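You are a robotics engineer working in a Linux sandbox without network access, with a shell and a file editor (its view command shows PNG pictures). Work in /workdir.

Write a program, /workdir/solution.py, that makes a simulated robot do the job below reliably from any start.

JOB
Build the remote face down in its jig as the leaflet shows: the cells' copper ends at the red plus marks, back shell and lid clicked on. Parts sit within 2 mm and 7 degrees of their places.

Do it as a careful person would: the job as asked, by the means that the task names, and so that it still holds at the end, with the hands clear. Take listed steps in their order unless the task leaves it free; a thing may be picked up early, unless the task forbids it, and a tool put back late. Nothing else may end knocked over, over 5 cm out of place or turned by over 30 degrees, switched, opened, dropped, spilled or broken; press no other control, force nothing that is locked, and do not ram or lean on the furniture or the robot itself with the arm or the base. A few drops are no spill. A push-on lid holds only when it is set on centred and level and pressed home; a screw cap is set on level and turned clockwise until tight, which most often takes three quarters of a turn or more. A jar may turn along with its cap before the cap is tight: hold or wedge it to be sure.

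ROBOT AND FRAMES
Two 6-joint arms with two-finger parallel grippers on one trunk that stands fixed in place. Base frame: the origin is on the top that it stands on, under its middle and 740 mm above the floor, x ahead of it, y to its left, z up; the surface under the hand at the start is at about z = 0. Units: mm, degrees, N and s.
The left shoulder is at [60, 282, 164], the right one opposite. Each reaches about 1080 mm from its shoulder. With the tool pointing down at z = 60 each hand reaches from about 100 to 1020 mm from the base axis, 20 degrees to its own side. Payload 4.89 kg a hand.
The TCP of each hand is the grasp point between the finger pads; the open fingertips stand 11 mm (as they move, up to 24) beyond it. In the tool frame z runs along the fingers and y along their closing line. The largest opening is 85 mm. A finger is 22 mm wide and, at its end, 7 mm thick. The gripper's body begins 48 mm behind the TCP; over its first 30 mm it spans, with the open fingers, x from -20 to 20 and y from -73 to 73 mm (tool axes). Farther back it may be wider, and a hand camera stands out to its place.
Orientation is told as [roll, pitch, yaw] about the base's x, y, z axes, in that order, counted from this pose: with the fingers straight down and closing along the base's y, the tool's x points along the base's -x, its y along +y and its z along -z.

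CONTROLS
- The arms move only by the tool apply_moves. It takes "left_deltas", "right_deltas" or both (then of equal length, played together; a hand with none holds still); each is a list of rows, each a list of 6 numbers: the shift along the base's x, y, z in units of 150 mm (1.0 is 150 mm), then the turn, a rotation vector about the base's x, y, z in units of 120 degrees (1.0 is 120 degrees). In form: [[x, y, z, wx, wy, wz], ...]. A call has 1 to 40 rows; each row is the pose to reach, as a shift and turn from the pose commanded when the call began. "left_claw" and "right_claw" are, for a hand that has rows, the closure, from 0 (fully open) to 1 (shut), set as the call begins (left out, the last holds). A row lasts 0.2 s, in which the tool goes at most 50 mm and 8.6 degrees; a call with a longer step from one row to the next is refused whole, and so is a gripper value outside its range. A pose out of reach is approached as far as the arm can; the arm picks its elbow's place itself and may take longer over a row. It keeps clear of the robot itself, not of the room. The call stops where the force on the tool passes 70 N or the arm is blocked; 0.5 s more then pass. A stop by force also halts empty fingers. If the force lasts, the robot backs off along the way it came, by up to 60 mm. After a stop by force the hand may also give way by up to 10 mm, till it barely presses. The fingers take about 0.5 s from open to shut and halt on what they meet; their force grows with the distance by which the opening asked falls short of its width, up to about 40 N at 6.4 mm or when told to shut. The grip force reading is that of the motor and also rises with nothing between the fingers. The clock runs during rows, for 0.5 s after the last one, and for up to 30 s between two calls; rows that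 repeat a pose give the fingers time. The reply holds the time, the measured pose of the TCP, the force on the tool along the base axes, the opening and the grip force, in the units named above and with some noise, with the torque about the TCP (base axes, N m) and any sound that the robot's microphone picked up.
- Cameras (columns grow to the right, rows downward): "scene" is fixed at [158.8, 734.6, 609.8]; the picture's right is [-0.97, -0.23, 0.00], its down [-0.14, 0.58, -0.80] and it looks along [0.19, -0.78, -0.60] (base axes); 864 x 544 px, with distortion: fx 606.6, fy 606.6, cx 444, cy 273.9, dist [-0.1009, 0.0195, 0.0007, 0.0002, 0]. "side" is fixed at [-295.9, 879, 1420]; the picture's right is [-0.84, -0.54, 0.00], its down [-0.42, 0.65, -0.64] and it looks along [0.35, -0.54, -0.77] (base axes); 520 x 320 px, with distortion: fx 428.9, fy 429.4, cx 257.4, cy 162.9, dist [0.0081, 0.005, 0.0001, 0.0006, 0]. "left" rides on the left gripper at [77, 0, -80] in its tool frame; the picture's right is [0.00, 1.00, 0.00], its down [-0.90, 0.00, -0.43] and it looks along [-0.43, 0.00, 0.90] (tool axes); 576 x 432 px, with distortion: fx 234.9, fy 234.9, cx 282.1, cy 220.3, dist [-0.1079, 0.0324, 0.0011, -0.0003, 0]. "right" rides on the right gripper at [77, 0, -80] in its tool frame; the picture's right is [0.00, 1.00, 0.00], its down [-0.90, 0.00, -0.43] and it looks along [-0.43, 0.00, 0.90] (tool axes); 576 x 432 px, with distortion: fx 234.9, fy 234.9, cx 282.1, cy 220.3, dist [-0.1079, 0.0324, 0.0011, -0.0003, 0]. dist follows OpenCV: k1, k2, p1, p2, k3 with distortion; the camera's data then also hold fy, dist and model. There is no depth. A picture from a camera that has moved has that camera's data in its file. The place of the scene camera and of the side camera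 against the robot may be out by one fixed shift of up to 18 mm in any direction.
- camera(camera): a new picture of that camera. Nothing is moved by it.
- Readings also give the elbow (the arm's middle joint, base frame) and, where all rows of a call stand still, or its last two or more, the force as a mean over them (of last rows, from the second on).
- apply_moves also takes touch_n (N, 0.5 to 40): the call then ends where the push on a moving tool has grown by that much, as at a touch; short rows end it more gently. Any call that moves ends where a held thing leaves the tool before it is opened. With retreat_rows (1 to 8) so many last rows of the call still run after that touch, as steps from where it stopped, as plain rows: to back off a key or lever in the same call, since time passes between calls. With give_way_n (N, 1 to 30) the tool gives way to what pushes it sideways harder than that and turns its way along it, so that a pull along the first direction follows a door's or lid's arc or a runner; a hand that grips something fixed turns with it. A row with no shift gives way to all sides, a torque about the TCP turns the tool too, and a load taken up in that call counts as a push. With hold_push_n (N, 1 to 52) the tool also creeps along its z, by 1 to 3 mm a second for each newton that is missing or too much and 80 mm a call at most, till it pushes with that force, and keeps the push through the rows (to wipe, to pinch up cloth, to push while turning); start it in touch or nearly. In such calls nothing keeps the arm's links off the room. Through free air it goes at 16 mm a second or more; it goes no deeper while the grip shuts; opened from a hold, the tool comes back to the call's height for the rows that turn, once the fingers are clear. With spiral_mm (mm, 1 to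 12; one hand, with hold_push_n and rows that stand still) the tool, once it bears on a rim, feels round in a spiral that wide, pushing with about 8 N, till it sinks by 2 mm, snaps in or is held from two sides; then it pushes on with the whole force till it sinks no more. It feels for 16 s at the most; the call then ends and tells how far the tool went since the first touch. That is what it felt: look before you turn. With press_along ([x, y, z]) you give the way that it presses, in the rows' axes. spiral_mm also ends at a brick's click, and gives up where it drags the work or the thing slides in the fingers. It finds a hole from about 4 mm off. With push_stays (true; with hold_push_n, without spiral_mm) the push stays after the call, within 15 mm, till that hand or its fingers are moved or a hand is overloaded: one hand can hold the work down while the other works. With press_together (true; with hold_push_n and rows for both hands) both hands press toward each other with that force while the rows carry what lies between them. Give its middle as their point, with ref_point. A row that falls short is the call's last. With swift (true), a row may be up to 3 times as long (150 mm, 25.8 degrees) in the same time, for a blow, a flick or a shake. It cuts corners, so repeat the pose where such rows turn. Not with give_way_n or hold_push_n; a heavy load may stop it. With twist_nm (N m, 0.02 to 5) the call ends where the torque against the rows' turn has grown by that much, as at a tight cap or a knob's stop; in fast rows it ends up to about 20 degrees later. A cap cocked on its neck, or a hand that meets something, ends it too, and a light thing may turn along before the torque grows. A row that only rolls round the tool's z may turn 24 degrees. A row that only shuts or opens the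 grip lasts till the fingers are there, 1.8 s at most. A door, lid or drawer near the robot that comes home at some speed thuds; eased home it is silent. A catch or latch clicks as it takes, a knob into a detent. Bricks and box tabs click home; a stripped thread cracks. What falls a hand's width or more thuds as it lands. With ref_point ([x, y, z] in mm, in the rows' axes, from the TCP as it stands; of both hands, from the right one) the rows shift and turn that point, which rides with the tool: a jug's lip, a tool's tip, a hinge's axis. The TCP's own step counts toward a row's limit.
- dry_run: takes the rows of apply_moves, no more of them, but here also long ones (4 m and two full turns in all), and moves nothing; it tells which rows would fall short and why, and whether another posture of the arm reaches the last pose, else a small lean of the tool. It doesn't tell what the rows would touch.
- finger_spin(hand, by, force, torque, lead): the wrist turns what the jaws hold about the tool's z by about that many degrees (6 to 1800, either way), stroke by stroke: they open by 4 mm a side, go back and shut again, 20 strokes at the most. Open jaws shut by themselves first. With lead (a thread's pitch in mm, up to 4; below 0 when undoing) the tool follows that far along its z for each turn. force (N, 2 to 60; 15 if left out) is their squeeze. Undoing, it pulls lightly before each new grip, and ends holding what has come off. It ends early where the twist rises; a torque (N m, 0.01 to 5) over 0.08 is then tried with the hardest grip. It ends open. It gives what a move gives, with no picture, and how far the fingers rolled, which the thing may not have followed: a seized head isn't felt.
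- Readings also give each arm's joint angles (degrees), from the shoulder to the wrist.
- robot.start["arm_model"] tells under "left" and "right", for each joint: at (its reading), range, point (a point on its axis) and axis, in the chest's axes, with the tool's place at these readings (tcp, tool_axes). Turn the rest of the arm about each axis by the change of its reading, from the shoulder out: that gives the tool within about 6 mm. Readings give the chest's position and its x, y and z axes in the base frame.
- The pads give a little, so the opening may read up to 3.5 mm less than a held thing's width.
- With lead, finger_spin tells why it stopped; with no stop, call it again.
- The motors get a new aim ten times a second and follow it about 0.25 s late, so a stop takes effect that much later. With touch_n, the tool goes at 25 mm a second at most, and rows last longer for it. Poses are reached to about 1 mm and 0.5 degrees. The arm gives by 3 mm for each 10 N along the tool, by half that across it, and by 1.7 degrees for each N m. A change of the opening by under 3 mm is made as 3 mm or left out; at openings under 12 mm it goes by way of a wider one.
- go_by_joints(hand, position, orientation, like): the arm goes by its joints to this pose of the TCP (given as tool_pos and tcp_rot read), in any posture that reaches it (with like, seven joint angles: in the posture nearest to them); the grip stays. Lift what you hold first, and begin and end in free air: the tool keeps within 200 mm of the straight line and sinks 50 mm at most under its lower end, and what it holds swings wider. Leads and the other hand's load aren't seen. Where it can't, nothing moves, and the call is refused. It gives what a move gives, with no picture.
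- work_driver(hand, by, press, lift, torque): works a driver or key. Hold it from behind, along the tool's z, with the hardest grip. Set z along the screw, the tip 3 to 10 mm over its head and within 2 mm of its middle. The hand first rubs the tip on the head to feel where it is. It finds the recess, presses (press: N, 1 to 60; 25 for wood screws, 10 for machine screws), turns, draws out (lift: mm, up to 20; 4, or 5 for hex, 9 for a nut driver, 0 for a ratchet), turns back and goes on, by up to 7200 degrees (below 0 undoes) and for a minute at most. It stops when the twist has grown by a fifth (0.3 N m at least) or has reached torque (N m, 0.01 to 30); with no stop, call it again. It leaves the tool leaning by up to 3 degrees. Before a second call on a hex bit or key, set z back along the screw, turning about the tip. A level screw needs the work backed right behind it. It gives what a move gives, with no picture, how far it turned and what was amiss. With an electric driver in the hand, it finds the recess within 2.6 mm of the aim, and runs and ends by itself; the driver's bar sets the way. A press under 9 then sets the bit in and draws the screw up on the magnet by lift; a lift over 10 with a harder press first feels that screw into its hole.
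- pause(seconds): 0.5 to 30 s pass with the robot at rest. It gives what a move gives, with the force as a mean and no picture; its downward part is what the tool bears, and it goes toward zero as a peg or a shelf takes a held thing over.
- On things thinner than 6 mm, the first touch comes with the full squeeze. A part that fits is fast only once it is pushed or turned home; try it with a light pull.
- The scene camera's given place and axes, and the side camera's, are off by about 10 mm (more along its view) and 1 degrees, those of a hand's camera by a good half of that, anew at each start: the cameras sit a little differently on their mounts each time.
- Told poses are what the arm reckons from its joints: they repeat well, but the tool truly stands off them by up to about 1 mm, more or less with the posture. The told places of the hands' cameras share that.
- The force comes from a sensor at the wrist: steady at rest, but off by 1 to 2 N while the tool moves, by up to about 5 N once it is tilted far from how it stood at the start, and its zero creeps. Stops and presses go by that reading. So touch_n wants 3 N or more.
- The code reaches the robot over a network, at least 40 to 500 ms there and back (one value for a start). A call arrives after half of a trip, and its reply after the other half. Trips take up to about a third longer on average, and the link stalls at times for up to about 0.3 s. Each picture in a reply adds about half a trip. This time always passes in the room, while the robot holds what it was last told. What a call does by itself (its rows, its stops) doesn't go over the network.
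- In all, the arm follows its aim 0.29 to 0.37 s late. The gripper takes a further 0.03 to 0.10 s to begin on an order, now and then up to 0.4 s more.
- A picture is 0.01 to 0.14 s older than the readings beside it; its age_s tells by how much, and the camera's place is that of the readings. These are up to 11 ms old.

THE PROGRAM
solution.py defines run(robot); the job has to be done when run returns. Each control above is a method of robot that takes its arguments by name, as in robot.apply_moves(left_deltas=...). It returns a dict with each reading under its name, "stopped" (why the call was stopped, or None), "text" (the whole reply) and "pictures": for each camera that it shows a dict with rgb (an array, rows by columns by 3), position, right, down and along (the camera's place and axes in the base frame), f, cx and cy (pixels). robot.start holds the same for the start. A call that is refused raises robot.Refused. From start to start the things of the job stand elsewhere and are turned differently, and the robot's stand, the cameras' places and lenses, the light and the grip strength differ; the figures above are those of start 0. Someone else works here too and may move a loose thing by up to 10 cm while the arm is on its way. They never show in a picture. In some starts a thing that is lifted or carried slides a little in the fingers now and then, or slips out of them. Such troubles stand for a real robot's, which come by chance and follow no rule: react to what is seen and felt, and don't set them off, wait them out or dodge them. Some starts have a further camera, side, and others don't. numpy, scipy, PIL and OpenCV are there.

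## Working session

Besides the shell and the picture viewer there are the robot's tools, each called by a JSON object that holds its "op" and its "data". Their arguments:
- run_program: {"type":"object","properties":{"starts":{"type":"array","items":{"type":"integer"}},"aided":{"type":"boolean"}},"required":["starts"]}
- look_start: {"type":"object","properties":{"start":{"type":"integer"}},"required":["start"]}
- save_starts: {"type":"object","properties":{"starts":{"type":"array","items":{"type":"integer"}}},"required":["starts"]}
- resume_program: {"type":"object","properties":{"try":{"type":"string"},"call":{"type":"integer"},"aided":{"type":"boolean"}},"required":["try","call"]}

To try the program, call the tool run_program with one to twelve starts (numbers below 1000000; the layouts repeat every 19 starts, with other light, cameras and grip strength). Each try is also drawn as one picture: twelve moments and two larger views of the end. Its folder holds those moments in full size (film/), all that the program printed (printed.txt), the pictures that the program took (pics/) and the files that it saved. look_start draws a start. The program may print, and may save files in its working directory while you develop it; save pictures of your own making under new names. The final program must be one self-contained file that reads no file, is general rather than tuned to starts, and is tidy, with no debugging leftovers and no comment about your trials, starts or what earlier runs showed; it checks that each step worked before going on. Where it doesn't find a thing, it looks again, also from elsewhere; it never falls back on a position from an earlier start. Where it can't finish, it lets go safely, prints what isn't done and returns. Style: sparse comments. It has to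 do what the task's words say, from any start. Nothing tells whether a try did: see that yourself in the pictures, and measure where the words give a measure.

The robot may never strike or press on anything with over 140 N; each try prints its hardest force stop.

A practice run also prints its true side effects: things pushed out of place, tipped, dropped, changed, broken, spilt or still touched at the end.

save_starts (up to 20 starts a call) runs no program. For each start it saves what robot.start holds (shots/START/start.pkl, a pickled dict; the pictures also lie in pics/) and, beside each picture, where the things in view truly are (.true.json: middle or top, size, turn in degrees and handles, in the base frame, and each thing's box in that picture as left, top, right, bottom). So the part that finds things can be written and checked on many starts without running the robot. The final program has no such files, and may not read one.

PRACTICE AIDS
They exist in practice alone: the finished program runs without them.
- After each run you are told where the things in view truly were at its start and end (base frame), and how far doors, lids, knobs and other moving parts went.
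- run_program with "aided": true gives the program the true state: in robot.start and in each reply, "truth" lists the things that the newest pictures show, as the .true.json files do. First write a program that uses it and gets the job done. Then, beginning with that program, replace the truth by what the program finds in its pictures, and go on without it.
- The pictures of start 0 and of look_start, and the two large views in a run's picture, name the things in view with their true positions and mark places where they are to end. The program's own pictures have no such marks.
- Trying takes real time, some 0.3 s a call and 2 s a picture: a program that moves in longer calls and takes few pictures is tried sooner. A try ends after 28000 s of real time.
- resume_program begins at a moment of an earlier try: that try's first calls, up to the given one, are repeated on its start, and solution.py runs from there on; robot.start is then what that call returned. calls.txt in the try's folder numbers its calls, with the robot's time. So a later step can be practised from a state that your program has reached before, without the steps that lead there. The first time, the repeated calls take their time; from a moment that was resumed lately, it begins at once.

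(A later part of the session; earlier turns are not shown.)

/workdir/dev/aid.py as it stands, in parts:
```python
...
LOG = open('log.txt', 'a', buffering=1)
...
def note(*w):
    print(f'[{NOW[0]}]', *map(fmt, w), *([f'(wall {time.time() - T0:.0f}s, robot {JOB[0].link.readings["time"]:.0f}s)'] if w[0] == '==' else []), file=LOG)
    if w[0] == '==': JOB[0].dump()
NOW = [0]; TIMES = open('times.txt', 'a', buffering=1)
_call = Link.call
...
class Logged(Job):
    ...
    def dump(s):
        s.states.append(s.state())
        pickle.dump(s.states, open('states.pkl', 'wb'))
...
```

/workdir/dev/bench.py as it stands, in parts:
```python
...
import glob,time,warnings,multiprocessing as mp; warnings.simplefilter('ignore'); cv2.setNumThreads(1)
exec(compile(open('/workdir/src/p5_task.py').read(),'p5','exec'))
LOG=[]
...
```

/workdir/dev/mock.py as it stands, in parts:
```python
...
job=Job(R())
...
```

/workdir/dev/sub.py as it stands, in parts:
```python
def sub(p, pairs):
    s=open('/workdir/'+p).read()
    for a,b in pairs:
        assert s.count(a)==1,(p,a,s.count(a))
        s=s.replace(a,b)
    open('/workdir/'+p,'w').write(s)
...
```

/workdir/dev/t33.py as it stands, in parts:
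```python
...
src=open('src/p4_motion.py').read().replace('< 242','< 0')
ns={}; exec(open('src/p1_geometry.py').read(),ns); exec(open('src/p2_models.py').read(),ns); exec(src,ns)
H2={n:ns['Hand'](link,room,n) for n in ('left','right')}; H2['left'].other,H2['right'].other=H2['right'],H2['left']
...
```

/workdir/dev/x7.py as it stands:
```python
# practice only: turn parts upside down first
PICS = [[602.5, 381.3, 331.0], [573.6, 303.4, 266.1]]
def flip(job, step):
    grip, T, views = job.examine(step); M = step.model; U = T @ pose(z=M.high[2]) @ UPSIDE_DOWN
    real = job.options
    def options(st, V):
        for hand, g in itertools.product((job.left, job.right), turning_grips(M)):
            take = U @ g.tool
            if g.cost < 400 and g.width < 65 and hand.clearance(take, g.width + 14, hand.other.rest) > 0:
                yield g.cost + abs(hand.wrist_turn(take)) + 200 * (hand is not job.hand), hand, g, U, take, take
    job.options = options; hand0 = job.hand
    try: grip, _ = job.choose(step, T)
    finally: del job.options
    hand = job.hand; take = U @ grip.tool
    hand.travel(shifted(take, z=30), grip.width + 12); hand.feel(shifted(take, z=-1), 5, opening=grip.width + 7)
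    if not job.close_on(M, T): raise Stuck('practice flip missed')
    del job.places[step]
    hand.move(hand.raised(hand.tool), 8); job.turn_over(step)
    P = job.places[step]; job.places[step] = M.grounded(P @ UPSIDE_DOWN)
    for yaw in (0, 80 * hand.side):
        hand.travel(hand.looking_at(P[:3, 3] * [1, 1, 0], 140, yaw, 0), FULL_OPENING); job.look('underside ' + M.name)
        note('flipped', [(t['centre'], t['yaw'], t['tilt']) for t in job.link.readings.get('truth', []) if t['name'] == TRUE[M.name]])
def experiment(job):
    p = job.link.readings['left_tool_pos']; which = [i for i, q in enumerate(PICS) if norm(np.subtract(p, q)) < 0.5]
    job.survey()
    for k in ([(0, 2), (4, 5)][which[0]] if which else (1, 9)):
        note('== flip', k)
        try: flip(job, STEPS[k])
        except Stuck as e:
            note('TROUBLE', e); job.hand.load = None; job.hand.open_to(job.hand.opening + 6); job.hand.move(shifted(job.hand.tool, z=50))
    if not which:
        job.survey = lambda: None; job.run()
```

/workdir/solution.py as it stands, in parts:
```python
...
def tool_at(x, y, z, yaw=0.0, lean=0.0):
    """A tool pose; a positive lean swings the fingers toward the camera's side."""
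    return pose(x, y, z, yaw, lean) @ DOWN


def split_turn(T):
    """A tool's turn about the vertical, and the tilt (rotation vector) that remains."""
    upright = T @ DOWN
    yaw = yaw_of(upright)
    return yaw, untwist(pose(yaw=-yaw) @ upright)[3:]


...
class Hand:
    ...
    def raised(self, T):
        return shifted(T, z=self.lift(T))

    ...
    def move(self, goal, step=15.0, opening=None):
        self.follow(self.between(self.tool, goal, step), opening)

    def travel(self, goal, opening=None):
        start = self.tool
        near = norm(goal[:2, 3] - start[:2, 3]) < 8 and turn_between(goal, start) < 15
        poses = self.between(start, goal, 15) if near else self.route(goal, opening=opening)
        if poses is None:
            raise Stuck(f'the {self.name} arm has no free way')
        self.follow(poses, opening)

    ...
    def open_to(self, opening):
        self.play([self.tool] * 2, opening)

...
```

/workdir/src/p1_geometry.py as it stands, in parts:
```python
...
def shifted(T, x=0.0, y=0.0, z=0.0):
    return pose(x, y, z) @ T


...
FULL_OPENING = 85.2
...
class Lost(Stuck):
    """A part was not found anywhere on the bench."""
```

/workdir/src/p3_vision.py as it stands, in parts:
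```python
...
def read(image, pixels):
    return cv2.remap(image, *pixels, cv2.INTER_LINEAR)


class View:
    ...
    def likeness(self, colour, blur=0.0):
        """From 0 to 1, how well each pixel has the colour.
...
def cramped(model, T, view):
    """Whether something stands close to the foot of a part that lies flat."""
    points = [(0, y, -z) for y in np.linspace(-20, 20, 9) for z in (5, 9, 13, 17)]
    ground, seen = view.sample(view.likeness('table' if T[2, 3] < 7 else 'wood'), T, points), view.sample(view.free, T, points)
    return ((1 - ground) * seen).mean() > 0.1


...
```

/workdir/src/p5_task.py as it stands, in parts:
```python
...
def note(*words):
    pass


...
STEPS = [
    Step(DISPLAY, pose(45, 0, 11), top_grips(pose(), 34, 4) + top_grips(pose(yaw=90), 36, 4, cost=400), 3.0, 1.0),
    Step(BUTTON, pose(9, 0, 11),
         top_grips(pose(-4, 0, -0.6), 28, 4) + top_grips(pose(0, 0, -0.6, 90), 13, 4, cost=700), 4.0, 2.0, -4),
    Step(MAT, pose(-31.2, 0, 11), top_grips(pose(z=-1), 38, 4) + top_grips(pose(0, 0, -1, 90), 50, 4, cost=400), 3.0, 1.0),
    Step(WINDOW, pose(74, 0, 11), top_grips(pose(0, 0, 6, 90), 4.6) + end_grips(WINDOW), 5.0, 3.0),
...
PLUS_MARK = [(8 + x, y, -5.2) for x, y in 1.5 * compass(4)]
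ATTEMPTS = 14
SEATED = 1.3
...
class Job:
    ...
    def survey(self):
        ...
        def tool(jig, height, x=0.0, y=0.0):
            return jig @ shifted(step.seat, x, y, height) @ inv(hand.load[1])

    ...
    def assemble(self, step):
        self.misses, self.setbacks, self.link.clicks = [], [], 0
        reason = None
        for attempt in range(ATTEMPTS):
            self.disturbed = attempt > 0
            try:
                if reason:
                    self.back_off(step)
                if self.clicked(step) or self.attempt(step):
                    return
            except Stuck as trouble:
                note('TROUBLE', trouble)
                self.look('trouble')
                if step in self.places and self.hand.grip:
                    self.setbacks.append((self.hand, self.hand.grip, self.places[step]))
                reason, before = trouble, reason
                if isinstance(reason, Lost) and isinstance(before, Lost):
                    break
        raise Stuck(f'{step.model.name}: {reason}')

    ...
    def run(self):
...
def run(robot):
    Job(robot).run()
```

```bash
cd /workdir/dev; cat t41.py; for r in 015_start9 017_start20 022_start40 022_start55; do (cd ..; OMP_NUM_THREADS=1 python dev/t40.py $r 2>&1 | tail -6); done
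```

```text
from dv import *
ims=[]
for a in sys.argv[1:]:
    run,tag=a.split(':'); D=pickle.load(open(f'../runs/{run}/shots.pkl','rb'))
    for s in D['shots']:
        if s['tag'].startswith(tag) or str(s['call']) in tag.split(','):
            im=np.ascontiguousarray(s['picture']['rgb'][::-1,::-1,::-1]); k=int(os.environ.get('K',0))
            if k: im=im[216-k*3//4:216+k*3//4,288-k:288+k]
            im=cv2.resize(im,(int(os.environ.get('S',400)),int(os.environ.get('S',400))*3//4),interpolation=cv2.INTER_AREA if not k else cv2.INTER_CUBIC); cv2.putText(im,f"{run[-2:]} {s['call']} {s['tag']}",(3,14),0,.45,(0,255,255),1); ims.append(im)
cv2.imwrite('../tmp/a.png',grid(ims[:int(os.environ.get('N',12))],int(os.environ.get('C',3))))
015_start9 [278. -45.] [564. -90.] -90
  power button left 11 [(405, 60, 30, -105, 18), (405, 90, 30, -105, 18), (405, 30, 32, -105, 18)] 11 low 11.0 tilt 70.0 2.7s
  power button right 13 [(405, 60, 34, 90, 17), (405, 0, 30, 105, 17), (435, 90, 34, 105, 17)] 12 low 15.0 tilt 70.0 2.6s
  battery lid left 11 [(405, 90, 48, -105, 24), (405, 60, 48, -105, 24), (405, -60, 48, -105, 24)] 11 low 2.0 tilt 70.0 2.5s
  battery lid right 15 [(405, 90, 48, 105, 21), (405, 90, 48, 120, 22), (405, 90, 48, 90, 20)] 12 low 2.0 tilt 70.0 2.3s
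  meet 44 [89, 47, 31]  meet 44 [89, 47, 31]
017_start20 [278. -45.] [573. -35.] -83
  power button left 22 [(405, 90, 30, -105, 18), (405, 90, 30, -90, 17), (405, 60, 30, -105, 18)] 12 low 11.0 tilt 70.0 2.4s
  power button right 13 [(405, 90, 30, 90, 17), (435, -60, 30, 105, 17), (405, 60, 34, 105, 17)] 12 low 11.0 tilt 70.0 2.2s
  battery lid left 17 [(405, 90, 48, -105, 24), (405, 90, 48, -90, 23), (405, -60, 48, -105, 24)] 12 low 2.0 tilt 70.0 3.6s
  battery lid right 13 [(405, 90, 48, 105, 21), (405, 90, 48, 120, 22), (405, -90, 48, 105, 21)] 12 low 2.0 tilt 70.0 3.3s
  meet 44 [89, 47, 31]  meet 44 [89, 47, 31]
022_start40 [278. -45.] [580.   5.] -92
  power button left 19 [(405, -90, 30, -120, 19), (405, -90, 30, -105, 18), (435, -90, 30, -105, 18)] 12 low 11.0 tilt 70.0 3.0s
  power button right 22 [(405, -90, 31, 105, 17), (435, -90, 31, 105, 17), (405, -60, 31, 90, 17)] 12 low 12.0 tilt 70.0 2.8s
  battery lid left 22 [(405, 90, 48, -105, 24), (405, 90, 48, -90, 23), (435, 60, 48, -105, 24)] 12 low 2.0 tilt 70.0 2.9s
  battery lid right 23 [(405, 90, 48, 105, 21), (405, 90, 48, 120, 22), (435, 60, 48, 105, 21)] 12 low 2.0 tilt 70.0 2.8s
  meet 44 [89, 47, 31]  meet 44 [89, 47, 31]
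022_start55 [278. -45.] [ 617. -112.] -87
  power button left 33 [(435, 90, 34, -105, 18), (405, 90, 36, 45, 23), (405, 90, 36, 30, 22)] 12 low 16.0 tilt 70.0 3.6s
  power button right 33 [(435, 30, 34, 75, 18), (405, 0, 34, 90, 17), (435, -90, 43, 90, 16)] 12 low 15.0 tilt 70.0 2.7s
  battery lid left 38 [(435, 60, 48, -105, 24), (435, 60, 48, -90, 23), (435, -60, 48, -105, 24)] 12 low 2.0 tilt 70.0 3.2s
  battery lid right 34 [(435, 60, 48, 90, 20), (435, 60, 48, 105, 21), (435, -60, 48, 90, 20)] 12 low 2.0 tilt 70.0 2.6s
  meet 44 [89, 47, 31]  meet 44 [89, 47, 31]
```

```bash
cd /workdir/dev; N=9 S=420 python t41.py 022_start47:175,178,211,230,233,256,269,272,302
```

```text
(no output)
```

View /workdir/tmp/a.png

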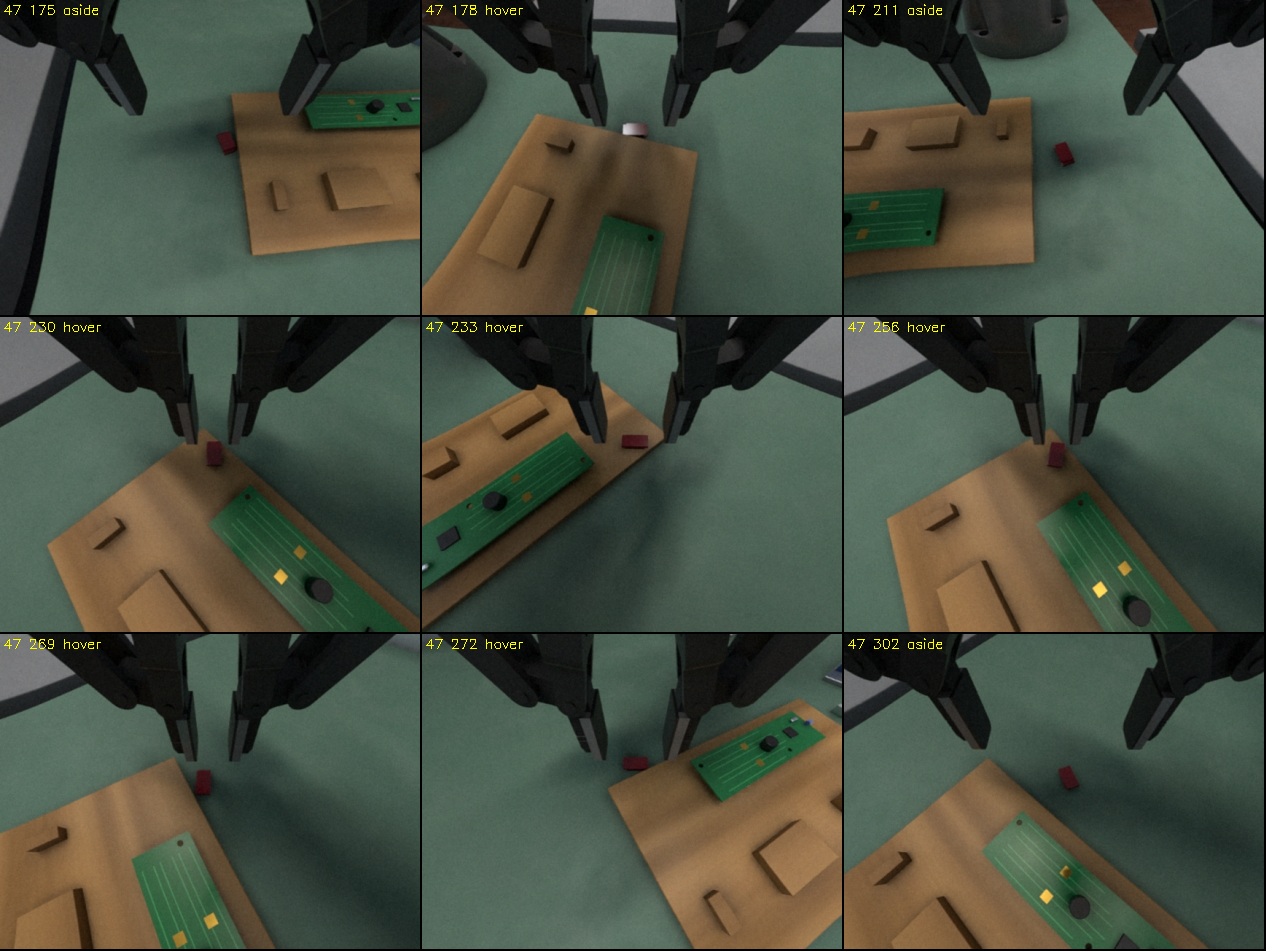

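```bash
cd /workdir; grep -v "seen\|joint\|true" runs/022_start55/log.txt | cut -c1-150 | sed -n '1,400p' | grep "spot\|] at\|==\|part\|TROUBLE\|down\|press \|grip" | head -150
```

```text
[54] spot back shell 1.91 <361.9 -290.6 11.9 r-0.2 p-0.0 y-169.7>
[54] at <362.0 -290.4 11.4 r0.0 p-0.1 y-169.5> 2
[54] spot circuit board 1.82 <333.7 185.8 17.3 r-1.2 p0.8 y-99.9>
[54] at <334.0 185.7 17.1 r-0.1 p0.3 y-99.8> 1
[54] spot battery lid 1.82 <437.4 -471.2 3.6 r-0.1 p0.5 y-15.9>
[54] at <437.7 -471.2 3.2 r-0.1 p0.2 y-15.8> 2
[54] spot key mat 1.90 <266.6 241.2 17.8 r1.3 p1.2 y80.0>
[54] at <267.5 241.9 20.2 r-0.2 p0.1 y80.0> 2
[54] spot display 1.73 <253.4 166.1 14.9 r-2.9 p-1.7 y-99.4>
[54] at <254.4 166.1 17.3 r-0.2 p-0.1 y-99.8> 1
[54] spot cell 1.66 <256.9 -344.0 4.4 r-1.9 p-6.2 y-53.9>
[54] at <261.2 -331.5 18.4 r0.0 p-0.0 y-58.7> 2
[54] spot cell 1.56 <304.9 -403.3 14.5 r-1.8 p4.8 y-58.6>
[54] at <305.7 -404.3 18.9 r-0.0 p0.1 y-58.5> 2
[54] spot power button 1.89 <278.6 305.8 19.9 r-1.3 p-0.2 y80.3>
[54] at <278.8 305.8 20.7 r-0.1 p0.1 y80.1> 2
[54] spot red window 1.89 <391.8 30.8 1.4 r-1.7 p-2.4 y-6.0>
[54] at <392.0 31.4 0.0 r0.0 p-0.4 y-5.6> 2
[54] spot contact plate 1.66 <371.6 -139.2 -4.1 r2.9 p-8.1 y-3.1>
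[54] at <371.8 -139.2 -1.9 r5.4 p-12.4 y-2.9> 2
[54] == flip 1
[58] part <278.8 305.9 20.8 r0.1 p0.0 y79.2> 1
[61] part <279.0 305.8 20.4 r0.0 p0.1 y79.7> 2
[66] grip [  23.02    0.3    41.04 -155.64   -0.02   90.29] 13.20 21.2 [2.9 0.6 0.9]
[76] == flip 9
[80] part <437.7 -471.0 3.3 r-0.1 p0.0 y-15.9> 1
[83] part <437.7 -471.0 3.3 r-0.1 p0.0 y-15.9> 2
[89] grip [-22.8   -0.01  55.    -0.3  179.9    0.46] 50.40 21.9 [ 1.6  1.2 -2.1]
[99] == display (wall 697s, robot 219s)
[103] part <254.4 165.7 17.4 r0.2 p0.1 y-99.9> 1
[106] part <254.5 165.7 17.3 r0.3 p-0.0 y-100.0> 2
[109] grip [ 0.6  -0.31  0.34  0.3   0.2  -0.26] 34.00 18.4 [ 0.5  1.1 -0.6]
[112] TROUBLE stopped in row 17 (left hand): the held thing left the tool; the commanded pose is now the measured one
[119] part <333.5 -66.3 0.3 r0.1 p0.1 y-91.5> 1
[122] part <333.6 -66.4 0.1 r0.3 p0.1 y-91.4> 2
[125] grip [-0.1   0.27 -0.61 -0.3   0.1  -0.32] 36.00 17.5 [0.  1.  1.7]
[131] down 8.44 [-0.37  0.64  7.86 -0.01  0.37  0.07] [0.3 0.5 0.1]
[131] down 8.44 [-0.37  0.64  7.86 -0.01  0.37  0.07] [0.3 0.5 0.1]
[136] press 8 True 0.14 [0.5 0.2 0.8]
[139] == power button (wall 881s, robot 286s)
[143] part <449.9 -118.0 3.7 r0.0 p0.0 y20.9> 1
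[152] spot power button 1.92 <475.3 -59.0 0.9 r0.5 p0.7 y18.9>
[152] at <474.2 -60.7 3.6 r0.0 p0.1 y18.7> 1
[157] part <474.3 -60.5 3.7 r-0.1 p0.0 y18.8> 1
[160] part <474.2 -60.3 3.2 r-0.1 p0.1 y18.9> 2
[163] grip [ 0.19 -0.72 -0.33 -0.3  -0.3  -0.26] 28.00 17.7 [0.1 0.9 2.1]
[169] down 0.77 [-0.57  0.03  1.24  0.37  0.1  -0.24] [0.4 0.1 0.5]
[169] down 0.77 [-0.57  0.03  1.24  0.37  0.1  -0.24] [0.4 0.1 0.5]
[174] press 8 True 0.03 [0.3 0.5 0.8]
[177] == key mat (wall 1022s, robot 344s)
[181] part <267.9 241.5 19.8 r0.0 p0.0 y80.0> 1
[184] part <267.9 241.6 19.8 r0.1 p0.1 y80.0> 2
[187] grip [ 0.01  0.01 -0.35  0.3   0.1  -0.3 ] 37.90 17.9 [0.1 1.2 0.2]
[193] down 5.38 [ 0.07 -0.55  5.03 -0.17  0.09  0.12] [0.6 0.6 0. ]
[193] down 5.38 [ 0.07 -0.55  5.03 -0.17  0.09  0.12] [0.6 0.6 0. ]
[198] press 8 True -0.18 [0.  0.8 1.1]
[201] == red window (wall 1125s, robot 382s)
[205] part <391.5 32.9 -0.0 r0.0 p-0.2 y-4.3> 1
[208] part <391.1 32.8 0.6 r0.1 p-0.1 y-4.1> 2
[211] grip [-0.57  0.4  -0.66 -0.4   0.1  -0.22] 4.30 34.6 [0.  1.1 0.9]
[217] down 0.00 [-0.12 -0.56  0.59 -0.25 -0.07  0.25] [-0.2  1.1  2. ]
[217] down 0.00 [-0.12 -0.56  0.59 -0.25 -0.07  0.25] [-0.2  1.1  2. ]
[222] press 8 True -0.05 [0.3 0.5 1.7]
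[225] == circuit board (wall 1238s, robot 421s)
[229] part <334.2 185.5 16.9 r-0.0 p-0.0 y-99.9> 1
[232] part <334.1 185.5 16.9 r0.0 p0.0 y-99.9> 2
[235] grip [ 0.59  0.32 -0.32  0.3   0.2  -0.02] 12.00 27.2 [1.  0.3 1. ]
[241] down 0.00 [-0.64 -0.08 -0.21 -0.08 -0.4  -0.18] [0.5 1.2 2.6]
[241] down 0.00 [-0.64 -0.08 -0.21 -0.08 -0.4  -0.18] [0.5 1.2 2.6]
[246] press 8 True 0.43 [-0.2  1.2  2. ]
[249] == back shell (wall 1342s, robot 460s)
[253] part <362.1 -290.7 11.8 r0.0 p-0.2 y-169.6> 1
[256] part <362.0 -290.6 12.0 r0.1 p-0.3 y-169.7> 2
[259] grip [ 0.96  0.35 -0.66 -0.2   0.1   0.31] 50.40 37.3 [0.9 0.4 0.1]
[267] down 0.00 [-0.3   0.07  0.64  0.01  0.29 -0.16] [0.1 0.6 3. ]
[267] down 0.00 [-0.3   0.07  0.64  0.01  0.29 -0.16] [0.1 0.6 3. ]
[272] press 8 True 1.73 [0.4 0.4 1.7]
[274] press 25 True 0.23 [0.  1.5 3.3]
[277] == contact plate (wall 1511s, robot 509s)
[281] part <373.7 -141.4 0.6 r-1.1 p-24.2 y-3.4> 1
[284] part <369.6 -139.8 1.5 r-4.4 p5.1 y178.7> 2
[287] part <369.3 -140.7 0.2 r-0.0 p0.1 y-3.6> 3
[290] grip [-0.    0.1   0.14 -0.    0.   -0.03] 2.80 32.8 [0.5 1.2 0.2]
[296] down 1.28 [-0.37  0.62  1.72  0.07 -0.    0.01] [0.7 0.6 0.2]
[296] down 1.28 [-0.37  0.62  1.72  0.07 -0.    0.01] [0.7 0.6 0.2]
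[301] press 8 True -0.59 [0.3 1.3 2.4]
[304] == cell (wall 1656s, robot 555s)
[309] part <252.9 -303.8 19.1 r-0.0 p0.0 y-54.5> 1
[312] part <253.1 -303.7 18.9 r-0.0 p0.0 y-54.2> 2
[315] grip [-0.18  0.66  0.19 -0.   -0.1  -0.36] 9.90 31.4 [0.2 1.6 0.5]
[321] down 0.00 [ 0.07 -0.28 -0.52  0.1   0.07 -0.15] [-1.   1.7  1.9]
[321] down 0.00 [ 0.07 -0.28 -0.52  0.1   0.07 -0.15] [-1.   1.7  1.9]
[326] press 8 True -0.93 [0.4 0.6 1.8]
[329] == cell (wall 1755s, robot 596s)
[334] part <307.9 -370.7 19.0 r0.0 p-0.0 y-52.7> 1
[337] part <308.2 -370.5 18.6 r0.0 p0.0 y-53.0> 2
[340] grip [-0.15 -0.4  -0.2   0.   -0.1   0.09] 9.90 25.8 [1.  0.5 1. ]
[346] down 2.01 [ 0.8  -0.03  3.46  0.41 -0.09 -0.  ] [-0.1  1.5  1.4]
[346] down 2.01 [ 0.8  -0.03  3.46  0.41 -0.09 -0.  ] [-0.1  1.5  1.4]
[351] press 8 True -0.74 [0.5 0.3 2.6]
[354] == battery lid (wall 1860s, robot 639s)
[358] part <411.8 -27.5 2.9 r-0.8 p0.0 y-129.9> 1
[361] part <412.6 -28.6 9.7 r179.8 p0.1 y50.2> 2
    grip, T, views = self.examine(step)
```

```bash
cd /workdir/dev; python - <<'E'
from sub import *
sub('src/p3_vision.py',[("view.likeness('table' if T[2, 3] < 7 else 'wood')","view.likeness('table' if T[2, 3] < 7 else 'ground')")])
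sub('src/p5_task.py',[("ATTEMPTS = 14","ATTEMPTS = 20"),
("            except Stuck as trouble:\n                note('TROUBLE', trouble)","            except MISHAPS as trouble:\n                note('TROUBLE', trouble)"),
("        except Stuck as trouble:\n            note('GAVE UP', trouble)","        except MISHAPS as trouble:\n            note('GAVE UP', trouble)")])
sub('src/p1_geometry.py',[('''    """A part was not found anywhere on the bench."""
''','''    """A part was not found anywhere on the bench."""


MISHAPS = (Stuck, ValueError, cv2.error)
''')])
sub('dev/aid.py',[("    if w[0] == '==': JOB[0].dump()","    if w[0] == '==': JOB[0].dump()\n    if w[0] in ('TROUBLE', 'GAVE UP') and not isinstance(w[1], Stuck): traceback.print_exc(file=LOG); print('BUG', w[1])")])
s=open('x7.py').read()
i=s.index("    for yaw in (0, 80"); j=s.index("def experiment")
s=s[:i]+"""    hand.travel(hand.raised(tool_at(*hand.tool[:3, 3], split_turn(hand.tool)[0])), FULL_OPENING)
"""+'''def experiment(job):
    job.survey()
    for k in (1, 9):
        note('== flip', k)
        try: flip(job, STEPS[k])
        except Stuck as e:
            note('TROUBLE', e); job.hand.load = None; job.hand.open_to(job.hand.opening + 6); job.hand.move(shifted(job.hand.tool, z=50))
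    job.survey = lambda: None; job.run()
'''
s=s.replace("PICS = [[602.5, 381.3, 331.0], [573.6, 303.4, 266.1]]\n","")
open('x7.py','w').write(s)
E
cd ..; ./build.sh "dev/aid.py dev/x7.py"; for s in 1 2; do OMP_NUM_THREADS=1 timeout 280 python dev/mock.py $s 0.1 015_start9 2>&1 | tail -3; done; ./build.sh "dev/aid.py dev/x7.py"; tail -32 solution.py
```

```text
== display | == power button | TROUBLE it does not sit in its place | TROUBLE force | == key mat | == red window | == circuit board | == back shell | == contact plate | TROUBLE the fingers did not get it | == cell | TROUBLE the fingers did not get it | TROUBLE it does not sit in its place | TROUBLE force | == cell | TROUBLE the fingers did not get it | == battery lid | calls 301 43 s
== display | == power button | == key mat | == red window | TROUBLE something is in the way of the fingers | TROUBLE something is in the way of the fingers | TROUBLE the fingers did not get it | TROUBLE force | TROUBLE it does not sit in its place | TROUBLE something is in the way of the fingers | == circuit board | == back shell | TROUBLE force | TROUBLE it does not sit in its place | == contact plate | TROUBLE it does not sit in its place | TROUBLE force | == cell | == cell | TROUBLE force | == battery lid | calls 402 56 s
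        else: globals().get('experiment', lambda j: j.run())(job)
        note('==', 'end')
    except Exception: traceback.print_exc(file=LOG); print('CRASH')
    pickle.dump(dict(shots=job.shots, mounts={h.name: h.mount for h in (job.left, job.right)}, jig={h.name: T for h, T in job.jig.items()}, state=job.state()), open('shots.pkl', 'wb'))

# practice only: turn parts upside down first
def flip(job, step):
    grip, T, views = job.examine(step); M = step.model; U = T @ pose(z=M.high[2]) @ UPSIDE_DOWN
    real = job.options
    def options(st, V):
        for hand, g in itertools.product((job.left, job.right), turning_grips(M)):
            take = U @ g.tool
            if g.cost < 400 and g.width < 65 and hand.clearance(take, g.width + 14, hand.other.rest) > 0:
                yield g.cost + abs(hand.wrist_turn(take)) + 200 * (hand is not job.hand), hand, g, U, take, take
    job.options = options; hand0 = job.hand
    try: grip, _ = job.choose(step, T)
    finally: del job.options
    hand = job.hand; take = U @ grip.tool
    hand.travel(shifted(take, z=30), grip.width + 12); hand.feel(shifted(take, z=-1), 5, opening=grip.width + 7)
    if not job.close_on(M, T): raise Stuck('practice flip missed')
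    del job.places[step]
    hand.move(hand.raised(hand.tool), 8); job.turn_over(step)
    P = job.places[step]; job.places[step] = M.grounded(P @ UPSIDE_DOWN)
    hand.travel(hand.raised(tool_at(*hand.tool[:3, 3], split_turn(hand.tool)[0])), FULL_OPENING)
def experiment(job):
    job.survey()
    for k in (1, 9):
        note('== flip', k)
        try: flip(job, STEPS[k])
        except Stuck as e:
            note('TROUBLE', e); job.hand.load = None; job.hand.open_to(job.hand.opening + 6); job.hand.move(shifted(job.hand.tool, z=50))
    job.survey = lambda: None; job.run()
```

{"op": "run_program", "data": {"starts": [57,58,60,62,64,66,69,49], "aided": true}}

```text
start 57: the program ran to its end; ended at 770 s after 396 calls; force stops 0; side effects: none; picture: runs/023_start57/film.png
truly, at the start (base frame, mm): display middle [301.0, 211.0, 19.0], turned -56.0 degrees; key mat middle [258.0, 274.0, 20.0], turned -56.0 degrees; orange power button middle [221.0, 328.0, 21.0], turned -56.0 degrees; red window middle [440.0, 88.0, 6.0], turned -94.0 degrees; circuit board middle [345.0, 280.0, 22.0], turned -56.0 degrees; contact plate middle [140.0, -91.0, 5.0], turned 159.0 degrees; small black cell middle [216.0, -332.0, 19.0], turned -83.0 degrees; small black cell middle [226.0, -416.0, 19.0], turned -83.0 degrees; back shell middle [288.0, -298.0, 19.0], turned -83.0 degrees; battery lid middle [409.0, -425.0, 6.0], turned -156.0 degrees; leaflet middle [613.0, -26.0, 133.0], turned -86.0 degrees; front shell middle [278.0, -45.0, 14.0], turned -90.0 degrees; right parts board middle [254.0, -348.0, 14.0], turned -83.0 degrees
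truly, at the end (base frame, mm): display middle [278.0, -91.0, 13.0], turned -90.0 degrees; key mat middle [278.0, -15.0, 11.0], turned -90.0 degrees; orange power button middle [278.0, -55.0, 12.0], turned -90.0 degrees; circuit board middle [278.0, -46.0, 21.0], turned -90.0 degrees; small black cell middle [288.0, -1.0, 26.0], turned -90.0 degrees; small black cell middle [269.0, -2.0, 26.0], turned 90.0 degrees; back shell middle [278.0, -45.0, 23.0], turned -90.0 degrees; battery lid middle [278.0, 1.0, 28.0], turned -90.0 degrees

start 58: the program ran to its end; ended at 733 s after 369 calls; force stops 0; side effects: none; picture: runs/023_start58/film.png
truly, at the start (base frame, mm): display middle [189.0, 225.0, 19.0], turned -101.0 degrees; key mat middle [204.0, 301.0, 20.0], turned -101.0 degrees; orange power button middle [216.0, 365.0, 21.0], turned -101.0 degrees; red window middle [282.0, 341.0, 14.0], turned -5.0 degrees; circuit board middle [269.0, 243.0, 22.0], turned -101.0 degrees; contact plate middle [486.0, -363.0, 5.0], turned 11.0 degrees; small black cell middle [241.0, -270.0, 19.0], turned -100.0 degrees; small black cell middle [227.0, -354.0, 19.0], turned -100.0 degrees; back shell middle [320.0, -258.0, 19.0], turned -100.0 degrees; battery lid middle [461.0, -446.0, 6.0], turned -99.0 degrees; leaflet middle [575.0, -35.0, 133.0], turned -83.0 degrees
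truly, at the end (base frame, mm): display middle [278.0, -90.0, 13.0], turned -90.0 degrees; key mat middle [279.0, -15.0, 11.0], turned -90.0 degrees; orange power button middle [279.0, -55.0, 12.0], turned 90.0 degrees; circuit board middle [279.0, -45.0, 21.0], turned -90.0 degrees; small black cell middle [269.0, -1.0, 26.0], turned 90.0 degrees; small black cell middle [288.0, -1.0, 26.0], turned -90.0 degrees; back shell middle [278.0, -45.0, 23.0], turned -90.0 degrees; battery lid middle [278.0, 1.0, 28.0], turned -90.0 degrees

start 60: the program ran to its end; ended at 6633 s after 6199 calls; force stops 0; side effects: none; picture: runs/023_start60/film.png
truly, at the start (base frame, mm): display middle [188.0, 248.0, 19.0], turned -89.0 degrees; key mat middle [187.0, 325.0, 20.0], turned -89.0 degrees; orange power button middle [186.0, 390.0, 21.0], turned -89.0 degrees; red window middle [419.0, 367.0, 6.0], turned -7.0 degrees; circuit board middle [262.0, 281.0, 22.0], turned -89.0 degrees; contact plate middle [390.0, -11.0, 5.0], turned -104.0 degrees; small black cell middle [302.0, -195.0, 19.0], turned -90.0 degrees; small black cell middle [302.0, -280.0, 19.0], turned -90.0 degrees; back shell middle [438.0, -251.0, 15.0], turned -78.0 degrees; battery lid middle [446.0, -405.0, 6.0], turned -69.0 degrees; leaflet middle [580.0, 100.0, 133.0], turned -104.0 degrees; right parts board middle [338.0, -215.0, 14.0], turned -90.0 degrees; front shell middle [278.0, 55.0, 14.0], turned -90.0 degrees; left parts board middle [222.0, 290.0, 9.0], turned -89.0 degrees
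truly, at the end (base frame, mm): display middle [278.0, 10.0, 13.0], turned -90.0 degrees; key mat middle [187.0, 325.0, 20.0], turned -89.0 degrees; orange power button middle [399.0, 46.0, 4.0], turned 169.0 degrees; red window middle [419.0, 367.0, 6.0], turned -7.0 degrees; circuit board middle [262.0, 281.0, 22.0], turned -89.0 degrees; contact plate middle [390.0, -11.0, 5.0], turned -104.0 degrees; small black cell middle [302.0, -195.0, 19.0], turned -90.0 degrees; small black cell middle [302.0, -280.0, 19.0], turned -90.0 degrees; back shell middle [438.0, -251.0, 15.0], turned -78.0 degrees; battery lid middle [416.0, 62.0, 12.0], turned -88.0 degrees
Not done (power button: it does not stay in one place): power button, key mat, red window, circuit board, back shell, contact plate, cell, cell, battery lid

start 62: the program ran to its end; ended at 1303 s after 610 calls; force stops 0; side effects: none; picture: runs/023_start62/film.png
truly, at the start (base frame, mm): display middle [203.0, 314.0, 19.0], turned -120.0 degrees; key mat middle [242.0, 380.0, 20.0], turned -120.0 degrees; orange power button middle [274.0, 436.0, 21.0], turned -120.0 degrees; red window middle [167.0, -11.0, 6.0], turned -87.0 degrees; circuit board middle [284.0, 304.0, 22.0], turned -120.0 degrees; contact plate middle [370.0, -203.0, 5.0], turned -34.0 degrees; small black cell middle [176.0, -178.0, 19.0], turned -102.0 degrees; small black cell middle [159.0, -262.0, 19.0], turned -102.0 degrees; back shell middle [256.0, -169.0, 19.0], turned -102.0 degrees; battery lid middle [502.0, -161.0, 6.0], turned 97.0 degrees; leaflet middle [536.0, 188.0, 133.0], turned -83.0 degrees; front shell middle [278.0, 55.0, 14.0], turned -90.0 degrees; right parts board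 middle [207.0, -205.0, 14.0], turned -102.0 degrees
truly, at the end (base frame, mm): display middle [278.0, 9.0, 13.0], turned -90.0 degrees; key mat middle [278.0, 86.0, 11.0], turned -90.0 degrees; orange power button middle [278.0, 45.0, 12.0], turned 90.0 degrees; red window middle [277.0, -19.0, 17.0], turned -91.0 degrees; circuit board middle [277.0, 55.0, 21.0], turned -90.0 degrees; small black cell middle [287.0, 99.0, 26.0], turned -90.0 degrees; small black cell middle [269.0, 98.0, 26.0], turned 90.0 degrees; back shell middle [278.0, 55.0, 23.0], turned -90.0 degrees; battery lid middle [278.0, 101.0, 28.0], turned -90.0 degrees

start 64: the program ran to its end; ended at 711 s after 385 calls; force stops 0; side effects: none; picture: runs/023_start64/film.png
truly, at the start (base frame, mm): display middle [263.0, 194.0, 19.0], turned -59.0 degrees; key mat middle [223.0, 260.0, 20.0], turned -59.0 degrees; orange power button middle [190.0, 316.0, 21.0], turned -59.0 degrees; red window middle [425.0, -105.0, 6.0], turned 105.0 degrees; circuit board middle [310.0, 260.0, 22.0], turned -59.0 degrees; contact plate middle [345.0, 40.0, 5.0], turned -156.0 degrees; small black cell middle [225.0, -342.0, 19.0], turned -95.0 degrees; small black cell middle [218.0, -427.0, 19.0], turned -95.0 degrees; back shell middle [302.0, -324.0, 19.0], turned -95.0 degrees; battery lid middle [502.0, -453.0, 6.0], turned 81.0 degrees; leaflet middle [614.0, -81.0, 133.0], turned -88.0 degrees; front shell middle [278.0, -45.0, 14.0], turned -90.0 degrees; right parts board middle [259.0, -365.0, 14.0], turned -95.0 degrees
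truly, at the end (base frame, mm): display middle [278.0, -91.0, 13.0], turned -90.0 degrees; key mat middle [278.0, -15.0, 11.0], turned -90.0 degrees; orange power button middle [278.0, -55.0, 12.0], turned 90.0 degrees; circuit board middle [278.0, -45.0, 21.0], turned -90.0 degrees; small black cell middle [287.0, -1.0, 26.0], turned -91.0 degrees; small black cell middle [269.0, -1.0, 26.0], turned 91.0 degrees; back shell middle [278.0, -45.0, 23.0], turned -90.0 degrees; battery lid middle [278.0, 1.0, 28.0], turned -90.0 degrees

start 66: the program ran to its end; ended at 1085 s after 557 calls; force stops 0; side effects: none; picture: runs/023_start66/film.png
truly, at the start (base frame, mm): display middle [220.0, 239.0, 19.0], turned -101.0 degrees; key mat middle [234.0, 315.0, 20.0], turned -101.0 degrees; orange power button middle [246.0, 378.0, 21.0], turned -101.0 degrees; red window middle [305.0, 402.0, 2.0], turned -59.0 degrees; circuit board middle [299.0, 257.0, 22.0], turned -101.0 degrees; contact plate middle [263.0, 117.0, 5.0], turned 86.0 degrees; small black cell middle [246.0, -318.0, 19.0], turned -69.0 degrees; small black cell middle [276.0, -397.0, 19.0], turned -69.0 degrees; back shell middle [308.0, -268.0, 19.0], turned -69.0 degrees; battery lid middle [504.0, -424.0, 6.0], turned -22.0 degrees; leaflet middle [563.0, -90.0, 133.0], turned -88.0 degrees; right parts board middle [287.0, -324.0, 14.0], turned -69.0 degrees; front shell middle [278.0, -45.0, 14.0], turned -90.0 degrees
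truly, at the end (base frame, mm): display middle [279.0, -90.0, 13.0], turned -90.0 degrees; key mat middle [278.0, -14.0, 11.0], turned -90.0 degrees; orange power button middle [278.0, -55.0, 12.0], turned -90.0 degrees; red window middle [278.0, -119.0, 17.0], turned -90.0 degrees; circuit board middle [279.0, -45.0, 21.0], turned -90.0 degrees; back shell middle [278.0, -45.0, 23.0], turned -90.0 degrees; battery lid middle [279.0, 1.0, 28.0], turned -90.0 degrees

start 69: the program ran to its end; ended at 1050 s after 600 calls; force stops 2, the hardest at 70 N; side effects: none; picture: runs/023_start69/film.png
truly, at the start (base frame, mm): display middle [223.0, 167.0, 19.0], turned -100.0 degrees; key mat middle [236.0, 243.0, 20.0], turned -100.0 degrees; orange power button middle [247.0, 307.0, 21.0], turned -100.0 degrees; red window middle [328.0, 59.0, 2.0], turned 93.0 degrees; circuit board middle [303.0, 186.0, 22.0], turned -100.0 degrees; contact plate middle [168.0, -270.0, 5.0], turned -42.0 degrees; small black cell middle [326.0, -323.0, 19.0], turned -98.0 degrees; small black cell middle [313.0, -407.0, 19.0], turned -98.0 degrees; back shell middle [405.0, -309.0, 19.0], turned -98.0 degrees; battery lid middle [380.0, -579.0, 6.0], turned 104.0 degrees; leaflet middle [596.0, -42.0, 133.0], turned -95.0 degrees; right parts board middle [358.0, -348.0, 14.0], turned -98.0 degrees; left parts board middle [265.0, 203.0, 9.0], turned -100.0 degrees
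truly, at the end (base frame, mm): display middle [279.0, -141.0, 13.0], turned -89.0 degrees; key mat middle [278.0, -64.0, 11.0], turned -90.0 degrees; orange power button middle [279.0, -104.0, 12.0], turned -90.0 degrees; red window middle [279.0, -169.0, 17.0], turned -90.0 degrees; circuit board middle [278.0, -94.0, 21.0], turned -90.0 degrees; contact plate middle [278.0, -27.0, 26.0], turned -90.0 degrees; small black cell middle [288.0, -52.0, 26.0], turned -90.0 degrees; small black cell middle [268.0, -51.0, 26.0], turned 90.0 degrees; back shell middle [279.0, -95.0, 23.0], turned -90.0 degrees; battery lid middle [279.0, -49.0, 28.0], turned -90.0 degrees

start 49: the program ran to its end; ended at 999 s after 535 calls; force stops 0; side effects: none; picture: runs/023_start49/film.png
truly, at the start (base frame, mm): display middle [291.0, 277.0, 19.0], turned -114.0 degrees; key mat middle [323.0, 347.0, 20.0], turned -114.0 degrees; orange power button middle [350.0, 406.0, 21.0], turned -114.0 degrees; red window middle [166.0, 54.0, 6.0], turned 103.0 degrees; circuit board middle [373.0, 275.0, 22.0], turned -114.0 degrees; contact plate middle [434.0, -150.0, 5.0], turned 114.0 degrees; small black cell middle [272.0, -236.0, 19.0], turned -96.0 degrees; small black cell middle [263.0, -320.0, 19.0], turned -96.0 degrees; back shell middle [350.0, -219.0, 19.0], turned -96.0 degrees; battery lid middle [548.0, -307.0, 6.0], turned -97.0 degrees; leaflet middle [577.0, -24.0, 133.0], turned -89.0 degrees; left parts board middle [341.0, 301.0, 9.0], turned -114.0 degrees; front shell middle [278.0, 5.0, 14.0], turned -90.0 degrees; right parts board middle [306.0, -259.0, 14.0], turned -96.0 degrees
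truly, at the end (base frame, mm): display middle [279.0, -40.0, 13.0], turned -90.0 degrees; key mat middle [278.0, 36.0, 11.0], turned -90.0 degrees; orange power button middle [279.0, -4.0, 12.0], turned 90.0 degrees; circuit board middle [279.0, 5.0, 21.0], turned -90.0 degrees; small black cell middle [288.0, 48.0, 26.0], turned -90.0 degrees; small black cell middle [269.0, 48.0, 26.0], turned 90.0 degrees; back shell middle [278.0, 5.0, 23.0], turned -90.0 degrees; battery lid middle [278.0, 51.0, 28.0], turned -90.0 degrees
```

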